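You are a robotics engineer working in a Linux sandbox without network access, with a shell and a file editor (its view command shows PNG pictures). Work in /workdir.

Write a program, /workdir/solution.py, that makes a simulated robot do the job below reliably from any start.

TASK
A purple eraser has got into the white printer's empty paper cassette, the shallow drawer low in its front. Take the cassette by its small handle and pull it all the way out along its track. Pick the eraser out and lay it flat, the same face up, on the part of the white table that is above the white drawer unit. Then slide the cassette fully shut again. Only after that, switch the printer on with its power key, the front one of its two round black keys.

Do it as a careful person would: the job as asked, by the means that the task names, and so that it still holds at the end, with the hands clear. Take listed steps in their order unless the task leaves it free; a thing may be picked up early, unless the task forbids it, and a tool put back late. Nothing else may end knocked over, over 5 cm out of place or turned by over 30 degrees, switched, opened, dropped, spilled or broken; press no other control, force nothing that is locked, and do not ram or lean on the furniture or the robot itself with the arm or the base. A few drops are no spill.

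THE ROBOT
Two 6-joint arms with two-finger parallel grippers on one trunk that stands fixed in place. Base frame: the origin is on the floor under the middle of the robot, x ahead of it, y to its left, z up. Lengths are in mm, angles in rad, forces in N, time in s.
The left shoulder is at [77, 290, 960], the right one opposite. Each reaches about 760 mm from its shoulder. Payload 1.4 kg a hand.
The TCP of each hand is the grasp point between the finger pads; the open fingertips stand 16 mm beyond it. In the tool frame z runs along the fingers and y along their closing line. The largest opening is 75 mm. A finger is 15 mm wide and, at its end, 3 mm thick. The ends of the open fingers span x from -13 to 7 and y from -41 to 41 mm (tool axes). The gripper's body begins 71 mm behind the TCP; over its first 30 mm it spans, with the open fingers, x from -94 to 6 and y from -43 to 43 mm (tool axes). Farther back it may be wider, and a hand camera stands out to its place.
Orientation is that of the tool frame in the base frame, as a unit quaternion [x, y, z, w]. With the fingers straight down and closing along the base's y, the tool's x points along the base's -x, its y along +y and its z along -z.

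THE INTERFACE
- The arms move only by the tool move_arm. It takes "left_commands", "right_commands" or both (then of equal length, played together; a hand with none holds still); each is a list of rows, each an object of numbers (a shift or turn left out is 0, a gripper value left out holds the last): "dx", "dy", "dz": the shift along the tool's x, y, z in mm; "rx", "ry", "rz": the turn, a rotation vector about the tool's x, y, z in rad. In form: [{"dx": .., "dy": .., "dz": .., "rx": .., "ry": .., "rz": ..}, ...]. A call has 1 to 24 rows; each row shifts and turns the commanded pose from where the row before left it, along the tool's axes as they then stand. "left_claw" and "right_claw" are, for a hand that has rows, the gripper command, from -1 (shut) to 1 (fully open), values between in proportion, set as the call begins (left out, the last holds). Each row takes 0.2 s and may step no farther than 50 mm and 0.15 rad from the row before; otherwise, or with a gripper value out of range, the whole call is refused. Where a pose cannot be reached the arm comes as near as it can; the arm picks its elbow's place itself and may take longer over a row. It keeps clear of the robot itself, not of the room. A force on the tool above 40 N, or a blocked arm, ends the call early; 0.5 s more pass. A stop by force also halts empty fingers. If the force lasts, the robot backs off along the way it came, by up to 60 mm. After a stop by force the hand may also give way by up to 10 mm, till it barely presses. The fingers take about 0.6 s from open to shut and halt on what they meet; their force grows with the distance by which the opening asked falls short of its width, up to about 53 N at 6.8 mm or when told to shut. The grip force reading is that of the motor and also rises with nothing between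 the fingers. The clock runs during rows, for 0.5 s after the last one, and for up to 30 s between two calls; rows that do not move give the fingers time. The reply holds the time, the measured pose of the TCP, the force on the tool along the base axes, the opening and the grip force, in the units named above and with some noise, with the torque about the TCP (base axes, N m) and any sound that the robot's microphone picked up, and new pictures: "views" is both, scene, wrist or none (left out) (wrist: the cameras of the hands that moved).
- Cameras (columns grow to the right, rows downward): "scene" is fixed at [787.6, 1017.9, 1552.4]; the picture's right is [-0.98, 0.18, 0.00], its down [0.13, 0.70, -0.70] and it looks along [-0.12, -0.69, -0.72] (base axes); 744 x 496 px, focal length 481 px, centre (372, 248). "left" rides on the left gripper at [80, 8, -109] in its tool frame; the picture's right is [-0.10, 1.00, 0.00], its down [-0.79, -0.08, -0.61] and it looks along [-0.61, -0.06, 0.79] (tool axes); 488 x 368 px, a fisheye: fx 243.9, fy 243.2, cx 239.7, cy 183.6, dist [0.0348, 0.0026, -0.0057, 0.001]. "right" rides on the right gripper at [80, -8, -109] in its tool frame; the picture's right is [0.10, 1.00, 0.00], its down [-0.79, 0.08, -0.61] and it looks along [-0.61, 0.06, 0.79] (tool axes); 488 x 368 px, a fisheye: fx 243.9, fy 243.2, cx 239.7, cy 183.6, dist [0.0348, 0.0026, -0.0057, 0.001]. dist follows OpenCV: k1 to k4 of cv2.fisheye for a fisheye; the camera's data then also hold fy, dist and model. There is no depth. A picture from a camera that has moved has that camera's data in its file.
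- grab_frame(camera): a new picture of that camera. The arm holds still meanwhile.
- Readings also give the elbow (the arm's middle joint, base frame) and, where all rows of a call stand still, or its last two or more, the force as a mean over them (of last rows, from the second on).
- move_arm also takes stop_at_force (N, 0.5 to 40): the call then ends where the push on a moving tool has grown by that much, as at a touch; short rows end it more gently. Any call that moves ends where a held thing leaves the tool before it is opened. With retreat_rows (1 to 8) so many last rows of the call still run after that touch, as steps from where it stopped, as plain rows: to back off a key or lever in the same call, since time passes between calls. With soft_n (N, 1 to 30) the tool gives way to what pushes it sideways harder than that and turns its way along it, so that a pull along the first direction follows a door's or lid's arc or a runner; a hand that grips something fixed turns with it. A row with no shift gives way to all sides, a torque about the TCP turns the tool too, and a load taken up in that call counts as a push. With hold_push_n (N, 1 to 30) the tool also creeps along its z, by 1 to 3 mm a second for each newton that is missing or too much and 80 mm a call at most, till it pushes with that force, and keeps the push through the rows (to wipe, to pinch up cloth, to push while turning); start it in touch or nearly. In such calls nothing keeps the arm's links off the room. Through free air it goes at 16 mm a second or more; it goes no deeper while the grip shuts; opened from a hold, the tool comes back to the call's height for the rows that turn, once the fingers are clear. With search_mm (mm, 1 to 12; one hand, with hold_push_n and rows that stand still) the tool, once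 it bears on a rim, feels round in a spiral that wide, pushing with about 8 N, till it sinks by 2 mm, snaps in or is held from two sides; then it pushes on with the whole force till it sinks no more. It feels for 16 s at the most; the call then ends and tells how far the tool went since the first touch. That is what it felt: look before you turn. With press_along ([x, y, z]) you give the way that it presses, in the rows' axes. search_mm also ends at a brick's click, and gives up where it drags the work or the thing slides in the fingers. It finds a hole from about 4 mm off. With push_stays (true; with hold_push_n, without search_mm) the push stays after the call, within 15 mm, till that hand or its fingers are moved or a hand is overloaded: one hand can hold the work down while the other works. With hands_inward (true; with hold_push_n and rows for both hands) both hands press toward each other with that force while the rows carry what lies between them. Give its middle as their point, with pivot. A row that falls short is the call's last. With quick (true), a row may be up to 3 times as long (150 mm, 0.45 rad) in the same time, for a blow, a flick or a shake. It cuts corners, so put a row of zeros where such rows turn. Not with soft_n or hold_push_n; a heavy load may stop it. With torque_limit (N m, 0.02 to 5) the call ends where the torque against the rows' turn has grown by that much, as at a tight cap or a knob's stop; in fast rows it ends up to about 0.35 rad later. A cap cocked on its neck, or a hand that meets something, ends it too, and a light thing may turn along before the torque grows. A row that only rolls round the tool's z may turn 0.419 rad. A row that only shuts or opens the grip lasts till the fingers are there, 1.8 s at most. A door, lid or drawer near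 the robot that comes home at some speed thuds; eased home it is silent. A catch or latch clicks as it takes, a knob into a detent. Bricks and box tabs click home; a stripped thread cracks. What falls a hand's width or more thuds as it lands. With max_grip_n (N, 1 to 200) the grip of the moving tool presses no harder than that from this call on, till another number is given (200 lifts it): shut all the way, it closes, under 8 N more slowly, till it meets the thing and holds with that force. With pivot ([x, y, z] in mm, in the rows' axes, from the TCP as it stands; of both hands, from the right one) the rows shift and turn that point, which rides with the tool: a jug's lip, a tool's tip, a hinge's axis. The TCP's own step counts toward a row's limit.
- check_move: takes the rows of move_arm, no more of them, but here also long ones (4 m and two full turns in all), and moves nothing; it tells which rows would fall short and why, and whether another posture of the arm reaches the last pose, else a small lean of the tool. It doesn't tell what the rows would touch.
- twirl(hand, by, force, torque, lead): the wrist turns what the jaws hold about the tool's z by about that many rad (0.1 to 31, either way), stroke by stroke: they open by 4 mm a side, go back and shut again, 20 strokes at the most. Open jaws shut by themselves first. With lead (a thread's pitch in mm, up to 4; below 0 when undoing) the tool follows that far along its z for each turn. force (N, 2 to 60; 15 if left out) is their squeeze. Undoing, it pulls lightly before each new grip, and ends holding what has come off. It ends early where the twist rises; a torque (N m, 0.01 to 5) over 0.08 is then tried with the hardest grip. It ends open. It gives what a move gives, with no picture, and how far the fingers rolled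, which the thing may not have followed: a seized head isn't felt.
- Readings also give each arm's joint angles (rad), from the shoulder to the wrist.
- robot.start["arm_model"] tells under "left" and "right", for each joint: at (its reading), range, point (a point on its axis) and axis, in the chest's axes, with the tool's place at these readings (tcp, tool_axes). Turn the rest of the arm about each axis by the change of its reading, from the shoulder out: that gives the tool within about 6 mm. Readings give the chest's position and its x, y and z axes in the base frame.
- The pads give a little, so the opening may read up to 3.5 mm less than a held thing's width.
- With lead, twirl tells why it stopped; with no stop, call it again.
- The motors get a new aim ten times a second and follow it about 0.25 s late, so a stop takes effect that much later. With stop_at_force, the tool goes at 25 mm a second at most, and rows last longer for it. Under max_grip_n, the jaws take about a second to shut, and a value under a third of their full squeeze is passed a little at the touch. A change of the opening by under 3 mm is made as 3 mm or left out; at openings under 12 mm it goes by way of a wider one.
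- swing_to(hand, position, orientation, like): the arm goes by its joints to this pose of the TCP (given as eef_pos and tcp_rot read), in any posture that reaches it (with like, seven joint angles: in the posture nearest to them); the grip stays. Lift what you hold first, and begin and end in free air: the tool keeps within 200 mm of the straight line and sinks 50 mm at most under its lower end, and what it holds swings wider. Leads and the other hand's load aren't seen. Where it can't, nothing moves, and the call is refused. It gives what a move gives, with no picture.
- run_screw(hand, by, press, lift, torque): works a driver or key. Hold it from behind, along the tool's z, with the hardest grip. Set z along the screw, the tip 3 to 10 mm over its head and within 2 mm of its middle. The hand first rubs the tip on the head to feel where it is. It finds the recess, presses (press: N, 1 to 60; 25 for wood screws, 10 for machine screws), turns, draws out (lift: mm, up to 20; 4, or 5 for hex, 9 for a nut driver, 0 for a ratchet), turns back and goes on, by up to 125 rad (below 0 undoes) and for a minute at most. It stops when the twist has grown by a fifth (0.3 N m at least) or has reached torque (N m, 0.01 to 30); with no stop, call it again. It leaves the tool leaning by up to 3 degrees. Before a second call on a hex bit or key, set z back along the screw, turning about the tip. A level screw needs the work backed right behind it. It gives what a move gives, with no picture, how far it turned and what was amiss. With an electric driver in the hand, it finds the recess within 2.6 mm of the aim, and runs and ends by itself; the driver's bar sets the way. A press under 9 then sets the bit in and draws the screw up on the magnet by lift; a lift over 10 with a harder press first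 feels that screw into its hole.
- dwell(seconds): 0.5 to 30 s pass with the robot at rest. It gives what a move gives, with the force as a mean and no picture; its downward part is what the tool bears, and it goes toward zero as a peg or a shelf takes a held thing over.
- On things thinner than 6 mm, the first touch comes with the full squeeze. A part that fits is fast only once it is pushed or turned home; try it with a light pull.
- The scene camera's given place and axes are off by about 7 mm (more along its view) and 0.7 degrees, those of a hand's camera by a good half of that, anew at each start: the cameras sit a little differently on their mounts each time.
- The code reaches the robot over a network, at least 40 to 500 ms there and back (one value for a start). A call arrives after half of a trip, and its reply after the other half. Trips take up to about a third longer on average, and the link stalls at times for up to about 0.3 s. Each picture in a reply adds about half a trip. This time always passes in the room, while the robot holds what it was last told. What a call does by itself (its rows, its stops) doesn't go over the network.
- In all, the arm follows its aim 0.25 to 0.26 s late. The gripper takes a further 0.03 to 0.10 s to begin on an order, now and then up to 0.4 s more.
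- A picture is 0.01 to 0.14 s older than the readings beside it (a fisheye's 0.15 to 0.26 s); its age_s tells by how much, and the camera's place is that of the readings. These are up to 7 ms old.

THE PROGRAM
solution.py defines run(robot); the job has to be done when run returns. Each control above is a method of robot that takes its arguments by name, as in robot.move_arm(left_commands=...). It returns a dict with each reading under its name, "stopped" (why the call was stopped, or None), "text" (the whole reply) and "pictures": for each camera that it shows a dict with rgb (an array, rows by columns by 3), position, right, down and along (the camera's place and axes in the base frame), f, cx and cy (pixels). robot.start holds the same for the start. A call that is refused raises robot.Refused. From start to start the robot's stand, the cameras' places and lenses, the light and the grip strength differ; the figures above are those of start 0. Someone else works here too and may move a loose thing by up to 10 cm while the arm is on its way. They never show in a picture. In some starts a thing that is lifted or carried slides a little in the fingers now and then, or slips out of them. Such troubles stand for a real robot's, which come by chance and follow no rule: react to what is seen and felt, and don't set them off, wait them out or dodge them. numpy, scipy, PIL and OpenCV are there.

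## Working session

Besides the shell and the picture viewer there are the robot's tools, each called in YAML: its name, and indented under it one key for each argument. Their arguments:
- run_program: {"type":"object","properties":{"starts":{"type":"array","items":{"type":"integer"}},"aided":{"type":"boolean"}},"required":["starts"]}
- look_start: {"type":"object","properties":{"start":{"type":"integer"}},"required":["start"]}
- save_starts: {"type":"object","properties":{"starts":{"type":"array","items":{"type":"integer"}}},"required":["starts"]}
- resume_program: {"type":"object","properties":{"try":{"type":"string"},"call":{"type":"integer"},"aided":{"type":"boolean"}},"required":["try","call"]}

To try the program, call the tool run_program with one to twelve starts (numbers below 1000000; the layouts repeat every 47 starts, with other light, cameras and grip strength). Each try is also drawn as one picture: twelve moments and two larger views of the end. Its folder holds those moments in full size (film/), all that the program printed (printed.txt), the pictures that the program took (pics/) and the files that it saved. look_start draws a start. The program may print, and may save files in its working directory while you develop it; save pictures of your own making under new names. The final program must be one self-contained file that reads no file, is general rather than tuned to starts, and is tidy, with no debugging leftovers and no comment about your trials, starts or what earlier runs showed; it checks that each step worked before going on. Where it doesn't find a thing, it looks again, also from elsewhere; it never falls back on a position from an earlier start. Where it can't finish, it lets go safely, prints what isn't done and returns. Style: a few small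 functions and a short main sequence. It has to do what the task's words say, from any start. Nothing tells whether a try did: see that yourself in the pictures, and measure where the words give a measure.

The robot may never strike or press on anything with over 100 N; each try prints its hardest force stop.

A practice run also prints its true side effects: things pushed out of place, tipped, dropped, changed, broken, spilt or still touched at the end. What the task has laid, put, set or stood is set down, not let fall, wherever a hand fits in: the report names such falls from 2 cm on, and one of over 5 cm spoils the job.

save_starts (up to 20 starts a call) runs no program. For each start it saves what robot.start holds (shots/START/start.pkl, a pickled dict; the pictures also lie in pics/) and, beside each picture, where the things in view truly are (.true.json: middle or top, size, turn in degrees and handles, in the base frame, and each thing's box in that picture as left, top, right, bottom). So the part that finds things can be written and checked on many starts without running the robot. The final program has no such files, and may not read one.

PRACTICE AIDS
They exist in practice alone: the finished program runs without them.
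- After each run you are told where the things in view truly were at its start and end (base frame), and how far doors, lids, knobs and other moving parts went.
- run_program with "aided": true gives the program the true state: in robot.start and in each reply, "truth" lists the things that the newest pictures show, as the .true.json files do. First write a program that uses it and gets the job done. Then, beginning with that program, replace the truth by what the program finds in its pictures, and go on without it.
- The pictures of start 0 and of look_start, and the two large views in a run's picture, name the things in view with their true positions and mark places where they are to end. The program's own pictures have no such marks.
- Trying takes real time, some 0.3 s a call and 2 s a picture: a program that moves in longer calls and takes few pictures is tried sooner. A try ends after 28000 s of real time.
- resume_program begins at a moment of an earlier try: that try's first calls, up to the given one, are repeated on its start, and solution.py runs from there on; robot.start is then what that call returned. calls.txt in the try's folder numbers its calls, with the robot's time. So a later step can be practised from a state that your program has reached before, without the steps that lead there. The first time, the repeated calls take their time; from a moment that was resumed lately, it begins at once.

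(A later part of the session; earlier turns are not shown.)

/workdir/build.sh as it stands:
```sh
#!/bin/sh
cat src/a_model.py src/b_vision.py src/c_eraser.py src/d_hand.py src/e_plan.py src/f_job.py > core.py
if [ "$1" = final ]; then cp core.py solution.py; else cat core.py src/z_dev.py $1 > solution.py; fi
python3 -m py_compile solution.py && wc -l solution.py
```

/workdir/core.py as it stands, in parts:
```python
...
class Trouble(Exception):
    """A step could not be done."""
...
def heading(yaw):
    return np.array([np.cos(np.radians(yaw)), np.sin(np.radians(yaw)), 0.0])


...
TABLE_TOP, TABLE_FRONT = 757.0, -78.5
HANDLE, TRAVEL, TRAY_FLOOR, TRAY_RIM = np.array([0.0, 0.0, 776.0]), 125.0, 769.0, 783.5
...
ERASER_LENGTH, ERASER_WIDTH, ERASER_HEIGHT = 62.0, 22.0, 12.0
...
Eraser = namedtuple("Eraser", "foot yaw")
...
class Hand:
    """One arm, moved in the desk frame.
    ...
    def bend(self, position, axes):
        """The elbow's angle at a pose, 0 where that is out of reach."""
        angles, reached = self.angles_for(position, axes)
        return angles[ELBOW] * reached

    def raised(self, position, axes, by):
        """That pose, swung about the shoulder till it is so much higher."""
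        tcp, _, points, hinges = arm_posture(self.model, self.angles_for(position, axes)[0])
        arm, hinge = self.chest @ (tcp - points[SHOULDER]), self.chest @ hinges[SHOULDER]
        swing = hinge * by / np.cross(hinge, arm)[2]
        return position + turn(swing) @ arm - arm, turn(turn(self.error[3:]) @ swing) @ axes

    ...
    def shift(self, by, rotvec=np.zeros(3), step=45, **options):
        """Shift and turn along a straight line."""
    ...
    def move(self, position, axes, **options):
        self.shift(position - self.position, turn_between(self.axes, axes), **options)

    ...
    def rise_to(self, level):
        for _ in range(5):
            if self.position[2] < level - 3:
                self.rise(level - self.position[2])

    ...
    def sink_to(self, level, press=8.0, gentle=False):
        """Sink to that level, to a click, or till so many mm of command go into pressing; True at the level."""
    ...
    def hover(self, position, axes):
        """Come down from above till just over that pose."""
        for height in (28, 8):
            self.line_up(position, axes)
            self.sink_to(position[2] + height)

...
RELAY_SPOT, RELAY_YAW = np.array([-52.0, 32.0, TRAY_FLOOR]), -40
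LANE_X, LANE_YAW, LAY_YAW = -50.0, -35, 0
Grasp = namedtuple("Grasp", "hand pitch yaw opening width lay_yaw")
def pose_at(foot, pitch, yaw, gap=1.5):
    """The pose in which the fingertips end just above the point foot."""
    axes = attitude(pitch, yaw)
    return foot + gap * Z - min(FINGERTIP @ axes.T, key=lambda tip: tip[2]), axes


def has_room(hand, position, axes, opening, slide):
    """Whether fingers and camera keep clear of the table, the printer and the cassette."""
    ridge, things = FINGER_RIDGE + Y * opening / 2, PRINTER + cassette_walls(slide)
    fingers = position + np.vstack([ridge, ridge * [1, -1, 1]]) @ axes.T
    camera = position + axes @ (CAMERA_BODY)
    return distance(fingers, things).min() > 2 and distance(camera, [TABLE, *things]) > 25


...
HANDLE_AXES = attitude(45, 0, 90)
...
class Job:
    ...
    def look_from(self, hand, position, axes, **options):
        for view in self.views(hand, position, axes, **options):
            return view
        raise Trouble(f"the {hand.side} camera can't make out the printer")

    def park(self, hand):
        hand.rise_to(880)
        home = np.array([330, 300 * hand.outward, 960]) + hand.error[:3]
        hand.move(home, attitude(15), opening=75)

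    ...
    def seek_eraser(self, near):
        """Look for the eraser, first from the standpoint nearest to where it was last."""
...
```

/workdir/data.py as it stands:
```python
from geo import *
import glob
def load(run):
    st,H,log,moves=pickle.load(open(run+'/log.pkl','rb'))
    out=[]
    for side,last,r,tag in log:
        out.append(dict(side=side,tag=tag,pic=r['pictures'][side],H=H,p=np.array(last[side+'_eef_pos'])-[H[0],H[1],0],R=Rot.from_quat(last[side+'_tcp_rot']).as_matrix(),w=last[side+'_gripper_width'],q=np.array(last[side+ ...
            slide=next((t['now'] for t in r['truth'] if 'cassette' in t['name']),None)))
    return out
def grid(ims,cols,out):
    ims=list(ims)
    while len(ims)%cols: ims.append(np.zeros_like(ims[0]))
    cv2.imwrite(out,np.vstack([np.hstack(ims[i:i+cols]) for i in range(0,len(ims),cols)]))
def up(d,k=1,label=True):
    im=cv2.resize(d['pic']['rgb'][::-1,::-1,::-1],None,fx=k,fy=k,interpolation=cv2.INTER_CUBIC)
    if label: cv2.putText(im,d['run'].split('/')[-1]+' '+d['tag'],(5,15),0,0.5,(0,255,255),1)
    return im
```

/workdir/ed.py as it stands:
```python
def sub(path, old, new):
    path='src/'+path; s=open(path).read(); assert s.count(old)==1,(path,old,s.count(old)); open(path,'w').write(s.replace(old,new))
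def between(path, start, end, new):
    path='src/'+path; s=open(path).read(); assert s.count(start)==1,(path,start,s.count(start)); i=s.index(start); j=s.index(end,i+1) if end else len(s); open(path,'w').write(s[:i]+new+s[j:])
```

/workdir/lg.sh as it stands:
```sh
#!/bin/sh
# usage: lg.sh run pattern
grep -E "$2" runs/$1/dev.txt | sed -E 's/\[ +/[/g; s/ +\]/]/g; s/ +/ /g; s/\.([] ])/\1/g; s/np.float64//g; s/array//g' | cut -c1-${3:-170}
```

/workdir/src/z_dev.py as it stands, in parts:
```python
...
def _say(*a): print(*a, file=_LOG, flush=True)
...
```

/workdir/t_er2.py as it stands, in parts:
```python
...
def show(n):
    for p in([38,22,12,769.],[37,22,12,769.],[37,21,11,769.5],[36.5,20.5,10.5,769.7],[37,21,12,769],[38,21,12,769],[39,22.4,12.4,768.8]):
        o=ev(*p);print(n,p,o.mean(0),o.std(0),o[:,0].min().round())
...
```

```bash
cd /workdir; ./lg.sh 012_start113 . 200 | tail -40; cat t_ov.py; ls runs/012_start113 runs/012_start113/film runs/012_start113/pics
```

```text
19.8 l find_unit cmd [36.1 -53.9 -11.2] got [33.1 -54 -7.1] at [-260.8 381.5 953.3] F [-2 1 -1] w 75.0 0.0 el 1.95 
 LOOK 1 True 107.0 0.65 x [-622.7 139.7 13.6] [3.6 -1.4 -3.6] 119.6 moved [-3.5 5 13.6] [3.6 -1.4 -3.6]
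 UNIT 441.81215597463625
23.4 l look_from<find_spot cmd [169.2 107.3 -75] got [168.2 111.9 -62.7] at [-96 497.9 904.3] F [-8 -2 -1] w 75.0 0.0 el 1.676 
 LOOK 2 True 91.0 0.71 x [-615.8 136.6 3.3] [3.7 -0.2 -3.5] 0.1 moved [6.9 -3.1 -10.3] [0.1 1.1 0.1]
26.0 l look_from<find_spot cmd [-6.4 -73.1 10.7] got [-2.2 -71.6 4.7] at [-90.7 423.3 898.9] F [5 0 -0] w 75.0 0.1 el 1.737 
 LOOK 3 True 117.0 0.68 x [-616.7 133.5 2.7] [4 -1 -3.2] -0.4 moved [-0.9 -3.1 -0.7] [0.3 -0.8 0.3]
28.7 l look_from<find_spot cmd [-3.3 -77.6 6.9] got [-6.1 -77.7 6.8] at [-97.8 341.7 905] F [-0 1 -2] w 75.0 0.0 el 1.716 
 LOOK 4 True 115.0 0.72 x [-616.9 133.1 2.6] [4.1 -1.4 -3.3] -0.3 moved [-0.1 -0.4 -0] [0.1 -0.3 -0.1]
32.0 l park<set_cassette cmd [-191.2 96.6 29.5] got [-181.9 93.5 60.9] at [-280.6 434.7 966.2] F [4 -1 -0] w 75.0 0.1 el 1.923 
35.6 r set_cassette cmd [52.2 185 -142.5] got [199 156.4 -56] at [-91.4 -4.2 907] F [-4 -1 1] w 75.0 0.0 el 2.021 
36.8 r look_from<look_at_handle cmd [28.2 4.1 -67.3] got [28.3 4.8 -64.9] at [-63.1 0.6 842.1] F [-5 -2 2] w 18.9 0.1 el 1.974 
 LOOK 5 True 138.0 0.8 x [-620.9 136.1 5.9] [-1.2 -1.8 1.6] 0.1 moved [-1.7 1.3 0.4] [-0.6 -0.3 -0.1]
39.5 r look_from<look_at_handle cmd [32.4 -1.2 -33.7] got [30.3 -0.5 -31.7] at [-33.9 0.6 809.9] F [-5 -1 2] w 18.9 0.1 el 1.836 
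 LOOK 6 True 117.0 0.79 x [-620.5 135.8 5.7] [-1.3 -1.9 1.5] 0.0 moved [0.4 -0.3 -0.2] [-0.1 -0.1 -0.2]
42.4 r take_handle<set_cassette cmd [10.7 -0.3 -11] got [14.4 3.1 -9.2] at [-19 3.4 800.5] F [-2 0 0] w 18.9 0.1 el 1.765 
43.7 r take_handle<set_cassette cmd [4.9 -3.4 -10.3] got [2.5 -4.5 -11.4] at [-16.5 -1.1 789.1] F [-5 0 2] w 18.9 0.0 el 1.745 
44.9 r take_handle<set_cassette cmd [8 1.1 -4.6] got [9.8 0.1 -2.8] at [-6.7 -1 786.3] F [-4 -0 1] w 18.9 0.1 el 1.702 
46.0 r take_handle<set_cassette cmd [2.4 1 -6] got [2.7 1.3 -5.3] at [-4 0.3 781] F [-8 -1 3] w 18.9 0.0 el 1.676 
48.0 r grip<take_handle cmd [0 0 0] got [0.3 -0.2 0.3] at [-3.7 0.1 781.3] F [-6 -2 3] w 5.4 58.8 el 1.676 
51.7 r run_cassette<set_cassette cmd [-119 0 0] got [-108.4 1.7 -0.2] at [-112.1 1.8 781.1] F [6 2 -1] w 5.4 59.0 el 2.227 
52.9 r run_cassette<set_cassette cmd [-4 0 -0] got [-4.2 -0.1 0] at [-116.3 1.7 781.1] F [6 2 -1] w 5.4 58.6 el 2.244 
54.0 r run_cassette<set_cassette cmd [-4 0 -0] got [-4.5 -0.3 -0.3] at [-120.8 1.4 780.8] F [5 1 0] w 5.4 58.8 el 2.262 
55.2 r run_cassette<set_cassette cmd [-4 -0 -0] got [-3.6 0.1 -0.2] at [-124.4 1.5 780.6] F [4 1 -0] w 5.4 59.4 el 2.279 
56.4 r run_cassette<set_cassette cmd [-4 0 0] got [-4.5 0.3 0.3] at [-128.9 1.8 780.9] F [5 -1 -1] w 5.4 59.0 el 2.295 
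57.6 r run_cassette<set_cassette cmd [-4 0 -0] got [-1.6 -0.2 0.2] at [-130.5 1.6 781.1] F [9 3 -0] w 5.4 58.6 el 2.302 
58.8 r run_cassette<set_cassette cmd [-4 0 -0] got [-0.4 -0.1 0.2] at [-130.9 1.5 781.3] F [13 2 -2] w 5.4 58.9 el 2.306 
59.8 r run_cassette<set_cassette cmd [3 0 -0] got [-0.1 -0.4 -0.4] at [-131 1.1 780.9] F [8 1 1] w 5.4 58.7 el 2.307 
62.2 r grip<set_cassette cmd [0 0 0] got [-4.6 -0.6 -4.1] at [-135.6 0.5 776.8] F [3 1 -3] w 19.3 0.5 el 2.313 
63.9 r set_cassette cmd [-17.7 -0 17.7] got [-21 1.5 15.9] at [-156.6 2 792.7] F [3 0 -3] w 19.3 0.1 el 2.388 
64.8 r look_from<look_at_handle cmd [-17.9 -2 32.8] got [-14.4 -1.1 33.5] at [-171 0.9 826.2] F [4 1 -3] w 19.3 0.1 el 2.445 
 LOOK 7 True 125.0 0.67 x [-619.6 134.8 6.3] [-1.1 -1.8 1.4] 125.2 moved [0.9 -1 0.6] [0.2 0.1 -0.1]
68.3 r rise_to<park cmd [16.3 7.2 53.3] got [9 3.8 51.5] at [-161.2 3.6 878.3] F [-0 0 -1] w 19.3 0.0 el 2.456 
72.1 r park<set_cassette cmd [-199.3 -57.1 7.1] got [-129.7 -166.8 89.2] at [-290.9 -163.2 967.5] F [-3 0 -2] w 74.5 0.1 el 1.943 
74.8 l look_from<seek_eraser cmd [237.4 -264.5 -123.3] got [158.9 -342.8 -54.1] at [-121.7 91.9 912.1] F [-7 7 -2] w 75.0 0.1 el 1.306 
 LOOK 8 True 134.0 0.67 x [-614.5 132.8 -0.9] [3.6 -3.7 -2.6] 125.4 moved [2.4 -0.3 -3.5] [-0.5 -2.3 0.7]
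 ERASER Eraser(foot=([12.3, 7.3, 769]), yaw=(276.2731890021403))
 TROUBLE no hand can get a grip on the eraser where it lies
79.3 l park<withdraw cmd [-50.6 370.3 1.8] got [-162.1 339 44.6] at [-281.9 429.9 953.6] F [-2 -1 -1] w 75.0 0.0 el 1.927 
80.5 r park<withdraw cmd [1.3 -2 -1.2] got [0.3 -2.3 0.3] at [-290.6 -165.5 967.8] F [-6 0 -4] w 74.5 0.1 el 1.939 
import sys,pickle,cv2,numpy as np
from core import *
from data import grid
k=float(sys.argv[2]); ims=[]
for a in sys.argv[3:]:
    run,i=a.split(':'); d=pickle.load(open('runs/'+run+'/looks.pkl','rb'))[int(i)]
    v=View(Picture(d['pic']),d['read'],d['mount'],d['w'],d['x'])
    im=cv2.resize(d['pic']['rgb'][:,:,::-1],None,fx=k,fy=k,interpolation=cv2.INTER_CUBIC)
    for p in v.picture.project(v.seen(v.x,v.visible(v.x))[0]): cv2.circle(im,tuple(np.int32((p+.5)*k)),1,(0,0,255),-1)
    for p in v.picture.project((finger_edges(d['w'])['at']-d['mount'][0])@d['mount'][1]): cv2.circle(im,tuple(np.int32((p+.5)*k)),1,(0,255,0),-1)
    im=im[::-1,::-1].copy(); cv2.putText(im,f"{a} {d['who']} {d['mount'][0].round(1)}",(5,15),0,0.45,(0,255,255),1); ims.append(im)
grid(ims,int(sys.argv[1]),'pics/show.png')
runs/012_start113:
calls.txt
dev.txt
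film
film.png
looks.pkl
pics
printed.txt
solution.py

runs/012_start113/film:
00_0s.png
01_5s.png
02_19s.png
03_24s.png
04_30s.png
05_36s.png
06_48s.png
07_54s.png
08_60s.png
09_65s.png
10_79s.png
11_81s.png

runs/012_start113/pics:
000_left.json
000_left.png
000_right.json
000_right.png
000_scene.json
000_scene.png
002_left.json
002_left.png
006_right.json
006_right.png
009_right.json
009_right.png
013_left.json
013_left.png
015_left.json
015_left.png
018_left.json
018_left.png
020_left.json
020_left.png
026_right.json
026_right.png
028_right.json
028_right.png
050_right.json
050_right.png
055_left.json
055_left.png
```

View /workdir/runs/012_start113/film.png

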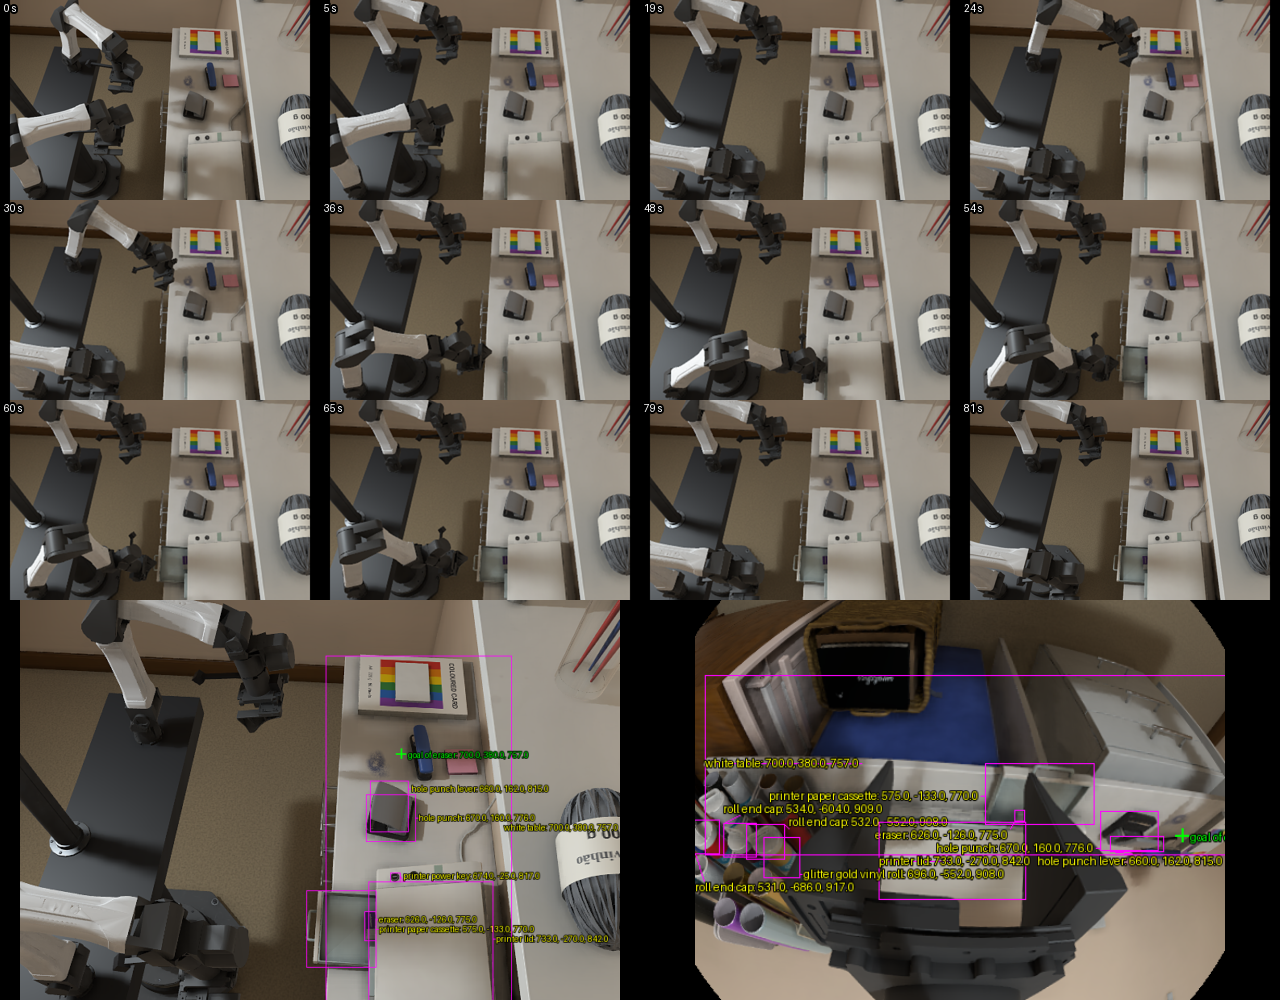

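```bash
cd /workdir; python3 - <<'E'
import cv2,numpy as np
a=cv2.imread('runs/012_start113/pics/050_right.png')[::-1,::-1]; b=cv2.imread('runs/012_start113/pics/055_left.png')[::-1,::-1]
f=[cv2.resize(cv2.imread('runs/012_start113/film/%s.png'%n),None,fx=1,fy=1) for n in ('07_54s','08_60s')]
print(f[0].shape)
top=np.hstack([cv2.resize(i,None,fx=1.5,fy=1.5,interpolation=cv2.INTER_CUBIC) for i in (a,b)])
cv2.imwrite('pics/show.png',top)
E
```

```text
(400, 640, 3)
```

View /workdir/pics/show.png

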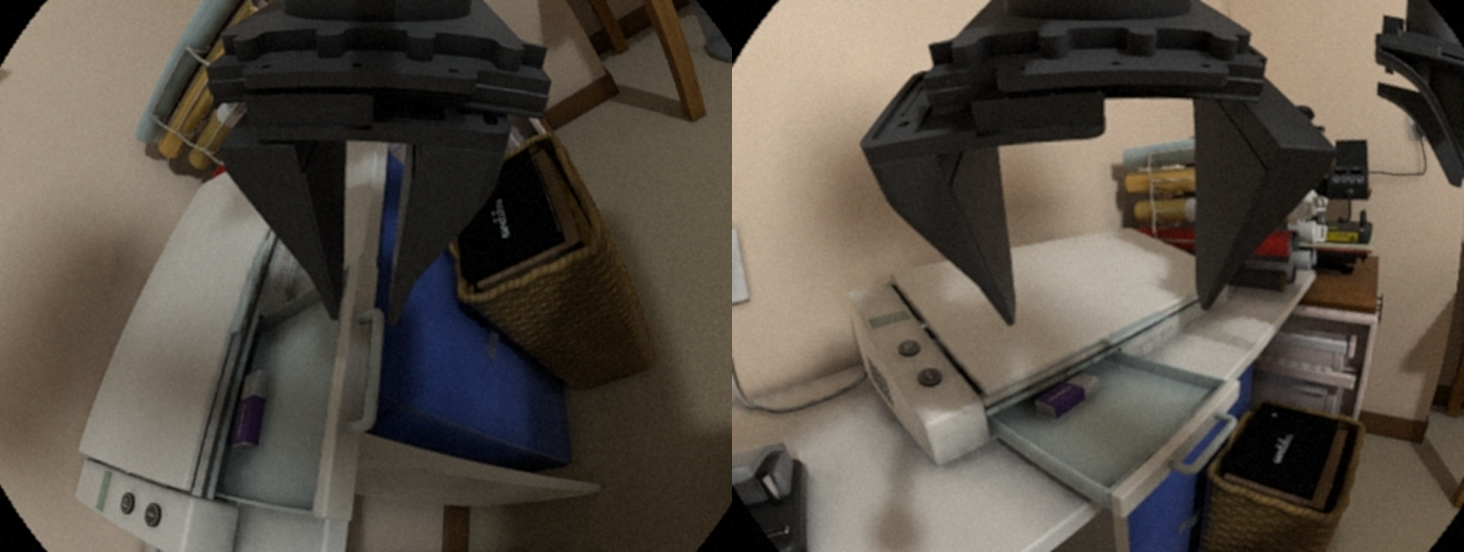

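```bash
cd /workdir; head -20 t_plan.py; python3 - <<'E'
import json,pickle,glob
for f in glob.glob('shots/0/pics/*.true.json')[:1]+glob.glob('shots/0/*.true.json')[:1]:
    d=json.load(open(f)); 
    for t in (d if isinstance(d,list) else d.get('things',d)):
        if 'cass' in str(t) or 'eras' in str(t) or 'transfer' in str(t): print(t)
s=pickle.load(open('shots/0/start.pkl','rb'))
print(s['arm_model']['left']['range'], s['arm_model']['right']['range'])
E
tail -5 runs/012_start113/calls.txt | cut -c1-200; nproc
```

```text
import pickle,time,numpy as np,cv2
from core import *
st=pickle.load(open('shots/1/start.pkl','rb'))
class R: start=st
l,r=Hand(R,'left'),Hand(R,'right')
spot=np.array([10,555,TABLE_TOP])
for H in [(666,-83),(616,-83),(566,-133),(666,-133),(616,-133)]:
  for e in (-12,0,12):
    for h in (l,r): h.error=np.r_[-H[0]+e,-H[1],0,0,0,0.]
    out=[]
    for er in (Eraser(np.array([-59,0,TRAY_FLOOR]),90),Eraser(RELAY_SPOT,RELAY_YAW)):
        t=time.time()
        try: g=plan_grasp(l,r,er,spot,125); out.append(f"{g.hand.side} p{g.pitch} y{g.yaw} o{g.opening:.0f} ({time.time()-t:.0f}s)")
        except Trouble: out.append('none')
    try: h,p=plan_press(l,r); out.append(f"key {h.side} {np.degrees(np.arccos(-p[1][2,2])):.0f} {h.bend(*p):.2f}")
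    except Trouble: out.append('no key')
    print(H,e,*out,sep=' | ')
L=pickle.load(open('runs/008_start1/looks.pkl','rb'))
def view(d): return View(Picture(d['pic']),d['read'],d['mount'],d['w'],d['x'])
print([find_drawer_unit(view(L[i])) for i in (2,3,4)], [display_lit(view(L[i])) for i in (14,15,16,17)])
{'name': 'printer paper cassette', 'centre': [750.0, -83.0, 770.0], 'handles': [[666.0, -83.0, 776.0]], 'moves': 'slides', 'axis': [-1.0, 0.0, 0.0], 'now': 0.0, 'shut_open': [0.0, 125.0], 'box': [337, 148, 347, 173]}
[[-2.58309, 3.01942], [-1.53589, 2.05949], [0.0, 0.0], [0.03491, 3.05433], [-1.53589, 1.53589], [0.03491, 3.10669], [-2.05949, 2.05949]] [[-2.58309, 3.01942], [-1.53589, 2.05949], [0.0, 0.0], [0.03491, 3.05433], [-1.53589, 1.53589], [0.03491, 3.10669], [-2.05949, 2.05949]]
41 72.1 s move_arm
42 74.8 s move_arm
43 75.8 s move_arm
44 79.3 s move_arm
45 80.5 s move_arm
2
```

```bash
cd /workdir; cat > x_drag.py <<'E'


def _drag(self, eraser, by, short=0.0, press=8):
    hand = self.right
    axes = HANDLE_AXES
    position = eraser.foot + Z * ERASER_HEIGHT - short * X - 16 * axes[:, 2] + 3 * Z
    hand.move(*hand.raised(position, axes, 100), opening=0)
    self.look_from(hand, *hand.raised(position, axes, 62), step=20)
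    hand.hover(position, axes)
    hand.sink_to(position[2] - 8, press=press, gentle=True)
    _say("   TOUCH", hand.position, "expected", position)
    hand.shift(np.array(by, float), step=5)
    hand.rise_to(860)
    self.park(hand)

def _me(self):
    e = self.seek_eraser(HANDLE); print(e)
    for by, press in (((0, -25, 0), 8), ((-35, 0, 0), 8), ((0, 30, 0), 16), ((-30, 0, 0), 16)):
        self.park(self.left)
        _drag(self, e, by, press=press)
        e = self.seek_eraser(HANDLE); print(by, press, e)
    raise Trouble("end of test")
Job.move_eraser = _me
E
./build.sh x_drag.py
```

```text
1007 solution.py
```

run_program:
  starts: [113]

```text
start 113: the program ran to its end; ended at 276 s after 178 calls; force stops 0; side effects: none; picture: runs/013_start113/film.png
truly, at the start (base frame, mm): printer paper cassette middle [700.0, -133.0, 770.0], slid to 0.0 (shut 0.0, open 125.0); white table top [700.0, 380.0, 757.0], turned -90.0 degrees; printer power key middle [674.0, -25.0, 817.0], slid to -0.0 (shut 0.0, open 2.0); hole punch lever middle [660.0, 162.0, 815.0], turned to -0.0 degrees (shut 0.0, open 16.0); hole punch middle [670.0, 160.0, 776.0], turned -100.0 degrees
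truly, at the end (base frame, mm): printer paper cassette middle [574.0, -133.0, 770.0], slid to 125.0 (shut 0.0, open 125.0); eraser middle [562.0, -130.0, 775.0], turned -89.0 degrees; white table top [700.0, 380.0, 757.0], turned -90.0 degrees; printer power key middle [674.0, -25.0, 817.0], slid to -0.0 (shut 0.0, open 2.0); roll end cap middle [532.0, -552.0, 908.0], turned -90.0 degrees; roll end cap middle [534.0, -604.0, 909.0], turned -90.0 degrees; hole punch lever middle [660.0, 162.0, 815.0], turned to -0.0 degrees (shut 0.0, open 16.0); hole punch middle [670.0, 160.0, 776.0], turned -100.0 degrees; printer lid middle [733.0, -270.0, 842.0], turned to -0.0 degrees (shut 0.0, open 85.0); roll end cap middle [531.0, -686.0, 917.0], turned -90.0 degrees; stapler arm middle [750.0, 348.0, 798.0], turned to -0.0 degrees (shut 0.0, open 9.0)
truly, parts that move: printer paper cassette slides from 0 (shut) to 125 (open) mm: 0 at the start, 0 to 125 on the way, 125 at the end; printer power key slides from 0 (shut) to 2 (open) mm: -0 at the start, -0 to -0 on the way, -0 at the end; hole punch lever turns from 0 (shut) to 16 (open) degrees: -0 at the start, -0 to -0 on the way, -0 at the end; printer print key slides from 0 (shut) to 2 (open) mm: -0 at the start, -0 to -0 on the way, -0 at the end; stapler arm turns from 0 (shut) to 9 (open) degrees: -0 at the start, -0 to -0 on the way, -0 at the end; printer lid turns from 0 (shut) to 85 (open) degrees: -0 at the start, -0 to -0 on the way, -0 at the end; top white drawer unit drawer slides from 0 (shut) to 265 (open) mm: 0 at the start, 0 to 0 on the way, 0 at the end; swatch book cover turns from 0 (shut) to 180 (open) degrees: -0 at the start, -0 to -0 on the way, -0 at the end
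Eraser(foot=array([-58.3,  -0.6, 769. ]), yaw=np.float64(269.79348557441443))
(0, -25, 0) 8 Eraser(foot=array([-56. ,  -5.9, 769. ]), yaw=np.float64(268.74211225755306))
(-35, 0, 0) 8 Eraser(foot=array([-56.9,  -4.8, 769. ]), yaw=np.float64(268.75913684655734))
(0, 30, 0) 16 Eraser(foot=array([-54.3,   2.2, 769. ]), yaw=np.float64(270.6501014208956))
(-30, 0, 0) 16 Eraser(foot=array([-52. ,   3.1, 769. ]), yaw=np.float64(270.19695882677195))
trouble: end of test
Stopped because end of test. Not done: lay the eraser on the table, shut the cassette, switch the printer on
```

```bash
cd /workdir; ./lg.sh 013_start113 "_drag|TOUCH|ERASER" 150 | grep -v "line_up\|look_from\|park" | head -70; ./lg.sh 013_start113 "run_cas|take_h" 150
```

```text
 ERASER Eraser(foot=([-58.3, -0.6, 769]), yaw=(269.79348557441443))
84.3 r _drag<_me cmd [78.8 188.7 -187.2] got [241.2 168.2 -68.4] at [-49.1 3.6 899.1] F [-6 -2 2] w 0.0 45.1 el 2.026 
94.8 r sink_to<_drag cmd [-4.5 -1.5 -22.3] got [-2.3 -1.7 -10.7] at [-55.8 3 849.9] F [-3 -1 2] w 0.0 45.3 el 2.023 
96.2 r sink_to<_drag cmd [-3.5 -1.1 -15.9] got [-3.1 -1.3 -16.5] at [-58.9 1.7 833.4] F [-4 -1 2] w 0.0 45.4 el 2.023 
97.2 r sink_to<_drag cmd [-1.5 -0.5 -6] got [-1.9 -0.4 -6.6] at [-60.8 1.3 826.8] F [-3 -0 2] w 0.0 45.7 el 2.023 
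98.2 r sink_to<_drag cmd [-0.8 -0.3 -3] got [-0.3 -0.1 -1.2] at [-61.1 1.2 825.6] F [-1 0 1] w 0.0 44.5 el 2.023 
99.2 r sink_to<_drag cmd [-0.6 -0.2 -2.3] got [-0.8 -0.1 -1.9] at [-61.9 1.1 823.7] F [-2 -1 1] w 0.0 45.2 el 2.023 
102.7 r sink_to<_drag cmd [-3 -1 -10.8] got [-2.7 0 -9.6] at [-64.1 1.2 811.7] F [-2 -0 1] w 0.0 45.2 el 2.016 
103.7 r sink_to<_drag cmd [-1.5 -0.5 -5] got [-1.4 -0.4 -5.1] at [-65.5 0.8 806.6] F [-1 -0 1] w 0.0 44.7 el 2.014 
104.7 r sink_to<_drag cmd [-0.9 -0.3 -3] got [0.1 -0.4 -1.6] at [-65.4 0.4 805] F [-2 0 2] w 0.0 45.1 el 2.014 
105.7 r sink_to<_drag cmd [-0.5 -0.2 -1.7] got [-0.7 0.3 -0.8] at [-66.1 0.7 804.2] F [-2 0 1] w 0.0 45.1 el 2.014 
106.7 r sink_to<_drag cmd [-0.3 -0.1 -0.9] got [0.3 0.1 -1] at [-65.8 0.8 803.2] F [-1 0 3] w 0.0 45.0 el 2.014 
107.7 r sink_to<_drag cmd [-0.9 -0.3 -3] got [-1.8 -0.6 -4.7] at [-67.6 0.2 798.5] F [-3 0 2] w 0.0 46.0 el 2.014 
108.7 r sink_to<_drag cmd [-1 -0.3 -3] got [-0.9 0.6 -3.5] at [-68.5 0.8 795] F [-4 -1 2] w 0.0 45.4 el 2.014 
109.7 r sink_to<_drag cmd [-1 -0.3 -3] got [0.7 -0.6 -0.5] at [-67.8 0.2 794.5] F [-3 -1 2] w 0.0 45.3 el 2.012 
110.7 r sink_to<_drag cmd [-1 -0.3 -3] got [0.5 0.3 -0.3] at [-67.3 0.5 794.2] F [-3 -0 4] w 0.0 45.0 el 2.012 
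111.8 r sink_to<_drag cmd [-1 -0.3 -3] got [0.8 1.6 -0.4] at [-66.5 2.1 793.8] F [-5 -3 3] w 0.0 45.4 el 2.012 
112.8 r sink_to<_drag cmd [-1 -0.3 -3] got [0.8 -0.3 -0.2] at [-65.7 1.8 793.6] F [-4 -1 3] w 0.0 44.9 el 2.009 
 TOUCH [-65.7 1.8 793.6] expected [-69.6 -0.6 795.3]
114.6 r _drag<_me cmd [0 -25 0] got [4.1 -20.9 0.2] at [-61.6 -19.1 793.8] F [4 2 -0] w 0.0 45.0 el 2.032 
117.0 r rise_to<_drag cmd [21.6 5.7 66.3] got [5.6 -1.1 41.4] at [-56 -20.2 835.2] F [2 -0 -3] w 0.0 45.0 el 2.044 
118.4 r rise_to<_drag cmd [6.1 1.6 24.9] got [6.2 0.9 27.4] at [-49.8 -19.3 862.6] F [-1 -0 -1] w 0.0 45.1 el 2.042 
 ERASER Eraser(foot=([-56 , -5.9, 769]), yaw=(268.74211225755306))
134.2 r _drag<_me cmd [83.3 186.7 -186.6] got [241.3 166.6 -63.4] at [-48.2 0.6 904] F [-5 -2 2] w 0.0 46.0 el 2.032 
144.7 r sink_to<_drag cmd [-4.3 -1.3 -20.6] got [-1.6 -0.4 -10.8] at [-53.9 -1.7 846.9] F [-3 -2 1] w 0.0 45.6 el 2.016 
145.9 r sink_to<_drag cmd [-3.3 -1 -14.1] got [-1.5 -0.9 -12.2] at [-55.4 -2.6 834.7] F [1 0 2] w 0.0 45.4 el 2.014 
146.9 r sink_to<_drag cmd [-1.7 -0.5 -6.8] got [-2 0.4 -6.9] at [-57.4 -2.2 827.8] F [0 0 2] w 0.0 45.1 el 2.014 
147.9 r sink_to<_drag cmd [-0.8 -0.2 -3] got [-1.2 -0.8 -2.8] at [-58.6 -3 825] F [-3 -1 0] w 0.0 45.2 el 2.014 
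148.8 r sink_to<_drag cmd [-0.5 -0.1 -1.7] got [-0.5 0.3 -1.6] at [-59.1 -2.7 823.4] F [-0 0 1] w 0.0 45.4 el 2.014 
150.1 r sink_to<_drag cmd [-3.3 -1 -12.1] got [-3 -1.1 -12.8] at [-62.1 -3.8 810.6] F [-2 -0 1] w 0.0 45.2 el 2.014 
151.1 r sink_to<_drag cmd [-1.3 -0.4 -4.4] got [-1.8 0 -4.4] at [-63.9 -3.8 806.2] F [-3 -1 2] w 0.0 45.3 el 2.014 
152.1 r sink_to<_drag cmd [-0.9 -0.3 -2.9] got [-0.4 0.3 -2.5] at [-64.3 -3.5 803.7] F [-1 -0 1] w 0.0 45.2 el 2.014 
153.1 r sink_to<_drag cmd [-0.9 -0.3 -3] got [-1 -1 -1.6] at [-65.3 -4.5 802.1] F [-1 -1 1] w 0.0 45.0 el 2.014 
154.1 r sink_to<_drag cmd [-0.9 -0.3 -3] got [-0.6 -0.1 -2.7] at [-65.9 -4.6 799.4] F [0 0 1] w 0.0 45.1 el 2.014 
155.1 r sink_to<_drag cmd [-1 -0.3 -3] got [-1.7 -1.1 -4.3] at [-67.6 -5.7 795.1] F [-3 -2 2] w 0.0 45.6 el 2.014 
156.2 r sink_to<_drag cmd [-1 -0.3 -3] got [0.7 0.6 -1.4] at [-66.9 -5.1 793.7] F [-4 -2 4] w 0.0 45.6 el 2.014 
157.2 r sink_to<_drag cmd [-1 -0.3 -3] got [0.7 -1 0] at [-66.2 -6.1 793.7] F [-2 1 4] w 0.0 45.2 el 2.014 
158.2 r sink_to<_drag cmd [-1 -0.3 -3] got [0 0.8 0] at [-66.2 -5.3 793.7] F [-1 0 2] w 0.0 45.7 el 2.014 
159.2 r sink_to<_drag cmd [-1 -0.3 -3] got [0.7 0.7 -0.6] at [-65.5 -4.6 793.1] F [-2 -1 4] w 0.0 45.3 el 2.014 
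 TOUCH [-65.5 -4.6 793.1] expected [-67.3 -5.9 795.3]
161.3 r _drag<_me cmd [-35 -0 -0] got [-31.5 -1.9 -6.2] at [-97 -6.5 786.9] F [2 -1 -1] w 0.0 45.2 el 2.159 
163.8 r rise_to<_drag cmd [25.8 8.4 73.2] got [10.6 6 60.9] at [-86.4 -0.5 847.8] F [-0 0 -4] w 0.0 45.2 el 2.171 
164.9 r rise_to<_drag cmd [2.8 0.9 12.2] got [2.7 1.8 10.6] at [-83.7 1.3 858.4] F [0 0 -2] w 0.0 45.2 el 2.168 
 ERASER Eraser(foot=([-56.9, -4.8, 769]), yaw=(268.75913684655734))
182.1 r _drag<_me cmd [84 186.8 -182.8] got [240.6 162.6 -60.7] at [-48.5 -0.8 903.5] F [-6 -2 2] w 0.0 45.4 el 2.032 
192.4 r sink_to<_drag cmd [-4.6 -1.4 -22.9] got [-3.5 -1 -10.7] at [-53.9 -0.2 850.8] F [0 -0 2] w 0.0 45.1 el 2.021 
193.8 r sink_to<_drag cmd [-3.6 -1.1 -16.4] got [-4.4 -1.5 -17.3] at [-58.3 -1.7 833.5] F [1 -1 3] w 0.0 45.2 el 2.021 
194.8 r sink_to<_drag cmd [-1.6 -0.5 -6.1] got [-2.1 -0.4 -8.3] at [-60.4 -2.1 825.2] F [0 -0 2] w 0.0 45.4 el 2.021 
195.8 r sink_to<_drag cmd [-0.5 -0.2 -1.8] got [0.1 -0.3 -0.2] at [-60.3 -2.4 825] F [-0 -0 2] w 0.0 45.3 el 2.021 
196.8 r sink_to<_drag cmd [-0.4 -0.1 -1.6] got [-0.3 0.6 -2.2] at [-60.6 -1.8 822.8] F [-1 1 2] w 0.0 45.0 el 2.021 
198.1 r sink_to<_drag cmd [-3.2 -1 -11.7] got [-3.9 -1.6 -11.2] at [-64.5 -3.4 811.6] F [-1 0 2] w 0.0 45.1 el 2.023 
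199.0 r sink_to<_drag cmd [-1.5 -0.5 -4.9] got [-1.5 0.3 -5.6] at [-66 -3.1 806] F [0 -0 2] w 0.0 45.8 el 2.025 
200.0 r sink_to<_drag cmd [-0.8 -0.3 -2.6] got [-1.8 -0.7 -4.6] at [-67.8 -3.8 801.4] F [-2 -0 2] w 0.0 45.9 el 2.025 
201.1 r sink_to<_drag cmd [-1 -0.3 -3] got [-0.3 0.4 -2.1] at [-68.1 -3.4 799.3] F [-1 -1 -0] w 0.0 44.9 el 2.025 
202.1 r sink_to<_drag cmd [-1 -0.3 -3] got [-1.2 -1.4 -3.1] at [-69.3 -4.8 796.2] F [-2 -1 2] w 0.0 45.1 el 2.025 
203.2 r sink_to<_drag cmd [-1 -0.3 -3] got [0 -0.4 -0.6] at [-69.3 -5.2 795.6] F [-1 0 1] w 0.0 45.0 el 2.025 
204.2 r sink_to<_drag cmd [-1 -0.3 -3] got [-0.6 0.3 -1.5] at [-69.9 -4.9 794.1] F [-2 -0 3] w 0.0 45.5 el 2.025 
205.2 r sink_to<_drag cmd [-1 -0.3 -3] got [1.4 -0.1 -0.4] at [-68.5 -5 793.7] F [-4 -0 5] w 0.0 45.0 el 2.025 
206.2 r sink_to<_drag cmd [-1 -0.3 -3] got [0.3 1.2 0.1] at [-68.2 -3.8 793.8] F [-1 0 3] w 0.0 45.1 el 2.023 
207.2 r sink_to<_drag cmd [-1 -0.3 -3] got [1.2 -0.5 -0.1] at [-67 -4.3 793.7] F [-3 -1 4] w 0.0 45.1 el 2.021 
208.2 r sink_to<_drag cmd [-1 -0.3 -3] got [1.2 1.1 -0.3] at [-65.8 -3.2 793.4] F [-1 0 3] w 0.0 45.6 el 2.021 
209.2 r sink_to<_drag cmd [-1 -0.3 -3] got [1.3 -0.5 -0.4] at [-64.5 -3.7 793] F [-4 -2 5] w 0.0 45.1 el 2.016 
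 TOUCH [-64.5 -3.7 793] expected [-68.2 -4.8 795.3]
211.2 r _drag<_me cmd [0 30 -0] got [2 29.1 0.3] at [-62.5 25.4 793.3] F [-3 -2 4] w 0.0 45.5 el 1.962 
213.6 r rise_to<_drag cmd [20.5 7.9 66.8] got [2.4 3.8 35.4] at [-60.1 29.2 828.7] F [-0 -1 -4] w 0.0 45.1 el 1.965 
215.2 r rise_to<_drag cmd [7.6 3 31.4] got [6.9 3.5 32] at [-53.2 32.7 860.7] F [-1 -0 -2] w 0.0 45.3 el 1.965 
 ERASER Eraser(foot=([-54.3, 2.2, 769]), yaw=(270.6501014208956))
232.2 r _drag<_me cmd [80.6 189 -188.1] got [236.5 169.4 -72.3] at [-50.3 6.7 896] F [-7 -3 2] w 0.0 40.5 el 2.026 
239.3 r sink_to<_drag cmd [-4.3 -1.4 -20.9] got [-2.9 -0.5 -7.2] at [-51.7 7 850.9] F [0 0 2] w 0.0 40.8 el 1.995 
240.7 r sink_to<_drag cmd [-3.6 -1.2 -16.5] got [-4.8 -1.8 -16.8] at [-56.5 5.2 834.1] F [1 0 3] w 0.0 39.9 el 2.0 
42.9 r take_handle<set_cassette cmd [10.7 0 -10.4] got [14 2.9 -8.6] at [-19.3 2.8 800.4] F [-5 -1 3] w 18.9 0.1 el 1.768 
44.1 r take_handle<set_cassette cmd [5.2 -2.8 -10.3] got [4.1 -2.5 -10.2] at [-15.2 0.3 790.2] F [-4 -0 2] w 18.9 0.1 el 1.74 
45.3 r take_handle<set_cassette cmd [6.7 -0.3 -5.8] got [7.2 -1.2 -5.5] at [-8 -0.9 784.7] F [-5 -2 2] w 18.9 0.1 el 1.703 
46.3 r take_handle<set_cassette cmd [3.7 0.9 -4.5] got [3.9 0.6 -4.1] at [-4.1 -0.3 780.6] F [-8 -1 3] w 18.9 0.0 el 1.679 
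48.3 r grip<take_handle cmd [0 0 0] got [0.4 -0.2 0.5] at [-3.7 -0.5 781.1] F [-5 -1 2] w 5.4 58.5 el 1.676 
51.9 r run_cassette<set_cassette cmd [-119 -0 0] got [-108.6 1.9 -0.4] at [-112.3 1.4 780.7] F [4 -0 0] w 5.4 59.1 el 2.222 
53.1 r run_cassette<set_cassette cmd [-4 0 0] got [-4.3 -0.1 0] at [-116.6 1.3 780.7] F [4 1 -1] w 5.4 58.6 el 2.241 
54.3 r run_cassette<set_cassette cmd [-4 0 0] got [-4.9 -0.2 -0.1] at [-121.5 1.1 780.6] F [3 1 -0] w 5.4 59.0 el 2.258 
55.5 r run_cassette<set_cassette cmd [-4 -0 -0] got [-4 0.2 0.1] at [-125.5 1.3 780.7] F [4 -2 -0] w 5.4 58.9 el 2.274 
56.7 r run_cassette<set_cassette cmd [-4 -0 -0] got [-3 0.1 0.1] at [-128.5 1.4 780.8] F [4 -0 0] w 5.4 59.4 el 2.286 
57.9 r run_cassette<set_cassette cmd [-4 0 -0] got [-2.2 -0.4 0] at [-130.7 1 780.8] F [10 2 0] w 5.4 59.1 el 2.297 
59.1 r run_cassette<set_cassette cmd [-4 -0 0] got [-0.5 -0.1 0.3] at [-131.2 0.9 781.1] F [14 2 -4] w 5.4 58.9 el 2.304 
60.1 r run_cassette<set_cassette cmd [3 -0 0] got [0.1 -0.1 -0.4] at [-131.1 0.8 780.7] F [8 1 -0] w 5.4 59.1 el 2.302 
```

```bash
cd /workdir; python3 - <<'E'
from ed import *
between('e_plan.py','Grasp = namedtuple','def pose_at','''

''')
between('e_plan.py','def grasp_choices','def plan_press','''class Grasp(namedtuple("Grasp", "hand pitch yaw skew short by_ends")):
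    """A grasp by the eraser's ends, or across it, askew at first. The fingers come down so far short of its middle."""

    @property
    def width(self):
        return ERASER_LENGTH if self.by_ends else ERASER_WIDTH

    @property
    def opening(self):
        angle = np.radians(abs(self.skew))
        return min(self.width / np.cos(angle) + 24 * np.tan(angle) + 16, 75)

    @property
    def lay_yaw(self):
        return LAY_YAW if self.hand.side == "left" else RELAY_YAW + 90 * self.by_ends

    @property
    def cost(self):
        relay = self.hand.side == "right" or self.pitch > 55
        return (abs(self.skew) + abs(self.pitch - 39) + 25 * self.by_ends + 0.3 * abs(self.yaw)
                + 2 * abs(self.short) + 200 * relay)

    def taking(self, foot):
        return pose_at(foot - self.short * heading(self.yaw - self.skew), self.pitch, self.yaw)

    def holding(self, foot, yaw):
        return pose_at(foot - self.short * heading(yaw), self.pitch, yaw)


def grasp_choices(hands, eraser):
    across = product([0, 2], range(-30, 31, 5), (0, -15, 15))
    by_ends = product([1, 3], range(-10, 11, 5), (0, -5, 4, 7, 10))
    for (quarter, skew, short), pitch, hand in product([*across, *by_ends], range(30, 61, 3), hands):
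        yaw = (eraser.yaw + 90 * quarter + skew + 180) % 360 - 180
        if abs(yaw) < 100:
            yield Grasp(hand, pitch, yaw, skew, short, quarter % 2)


def plan_grasp(left, right, eraser, spot, slide):
    """The best grasp with which the left hand can lay the eraser on the spot, else one with which
    the right hand can move it within the left's reach."""
    hands = [left, right] if np.linalg.norm(eraser.foot - RELAY_SPOT) > 15 else [left]
    choices = sorted(grasp_choices(hands, eraser), key=lambda grasp: grasp.cost)
    for least_bend, grasp in product((0.9, 0.7), choices):
        poses = grasp.taking(eraser.foot), grasp.holding(spot if grasp.hand is left else RELAY_SPOT, grasp.lay_yaw)
        if all(has_room(grasp.hand, *pose, grasp.opening, slide) for pose in poses) \\
                and all(grasp.hand.bend(*pose) > least_bend for pose in poses):
            return grasp
    raise Trouble("no hand can get a grip on the eraser where it lies")


''')
E
./build.sh; cat > t_cov.py <<'E'
import pickle,time,sys,numpy as np
from core import *
import core
st=pickle.load(open('shots/1/start.pkl','rb'))
class R: start=st
l,r=Hand(R,'left'),Hand(R,'right')
spot=np.array([10,555,TABLE_TOP])
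LAY=[(666,-83),(616,-83),(566,-133),(666,-133),(616,-133)]
for H in [LAY[int(i)] for i in sys.argv[2]]:
  for h in (l,r): h.error=np.r_[-H[0],-H[1],0,0,0,0.]
  yaw=float(sys.argv[1]); ex=31*abs(np.cos(np.radians(yaw)))+11*abs(np.sin(np.radians(yaw))); ey=31*abs(np.sin(np.radians(yaw)))+11*abs(np.cos(np.radians(yaw)))
  print(H,yaw); t=time.time()
  for x in (23-ex,0,-12,-25,-59,-75,-99+ex):
    out=[]
    for y in (75-ey,36,30,0,-30,-36,ey-75):
        try: g=plan_grasp(l,r,Eraser(np.array([x,y,TRAY_FLOOR]),yaw),spot,125); out.append(f"{g.hand.side[0]}{'E' if g.by_ends else 'W'}p{g.pitch}y{g.yaw:.0f}s{g.short}".ljust(14))
        except Trouble: out.append('-'.ljust(14))
    print('%4.0f'%x,*out,flush=True)
  print(round(time.time()-t))
E
export OMP_NUM_THREADS=1; (python3 t_cov.py 90 0 > /tmp/a.txt &  python3 t_cov.py 90 2 > /tmp/b.txt; wait); cat /tmp/a.txt /tmp/b.txt
```

```text
1007 solution.py
(666, -83) 90.0
  12 -              -              -              -              -              -              -             
   0 -              -              -              rEp42y0s0      rEp42y5s0      -              -             
 -12 -              -              rEp42y5s0      rEp42y5s0      rEp42y0s0      -              -             
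 -25 -              -              rEp42y5s0      rEp42y0s0      rEp39y0s0      -              -             
 -59 lWp54y-70s0    lWp54y-75s0    lEp54y0s0      lEp54y-10s4    rEp39y0s0      -              -             
 -75 -              -              lEp51y0s0      rEp39y0s0      rEp39y0s0      -              -             
 -88 -              -              -              -              -              -              -             
76
(566, -133) 90.0
  12 -              -              lEp57y0s10     lEp60y0s10     -              -              -             
   0 -              -              lEp54y0s4      rEp39y0s0      rEp39y0s0      -              -             
 -12 lWp51y-80s0    lWp54y-80s0    lEp54y0s0      lEp54y-10s0    rEp39y0s0      rWp36y80s0     rWp36y80s0    
 -25 lWp51y-85s0    lWp54y-85s0    lEp51y0s0      lEp54y-5s0     lWp54y-65s0    lWp54y-70s15   lWp54y-65s15  
 -59 lWp45y-90s0    lWp45y-90s0    lEp42y0s0      lEp51y0s0      lWp51y-80s0    lWp54y-80s0    lWp54y-80s0   
 -75 -              -              lEp39y0s0      lEp48y0s0      lEp54y-5s-5    -              -             
 -88 -              -              -              -              -              -              -             
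23
```

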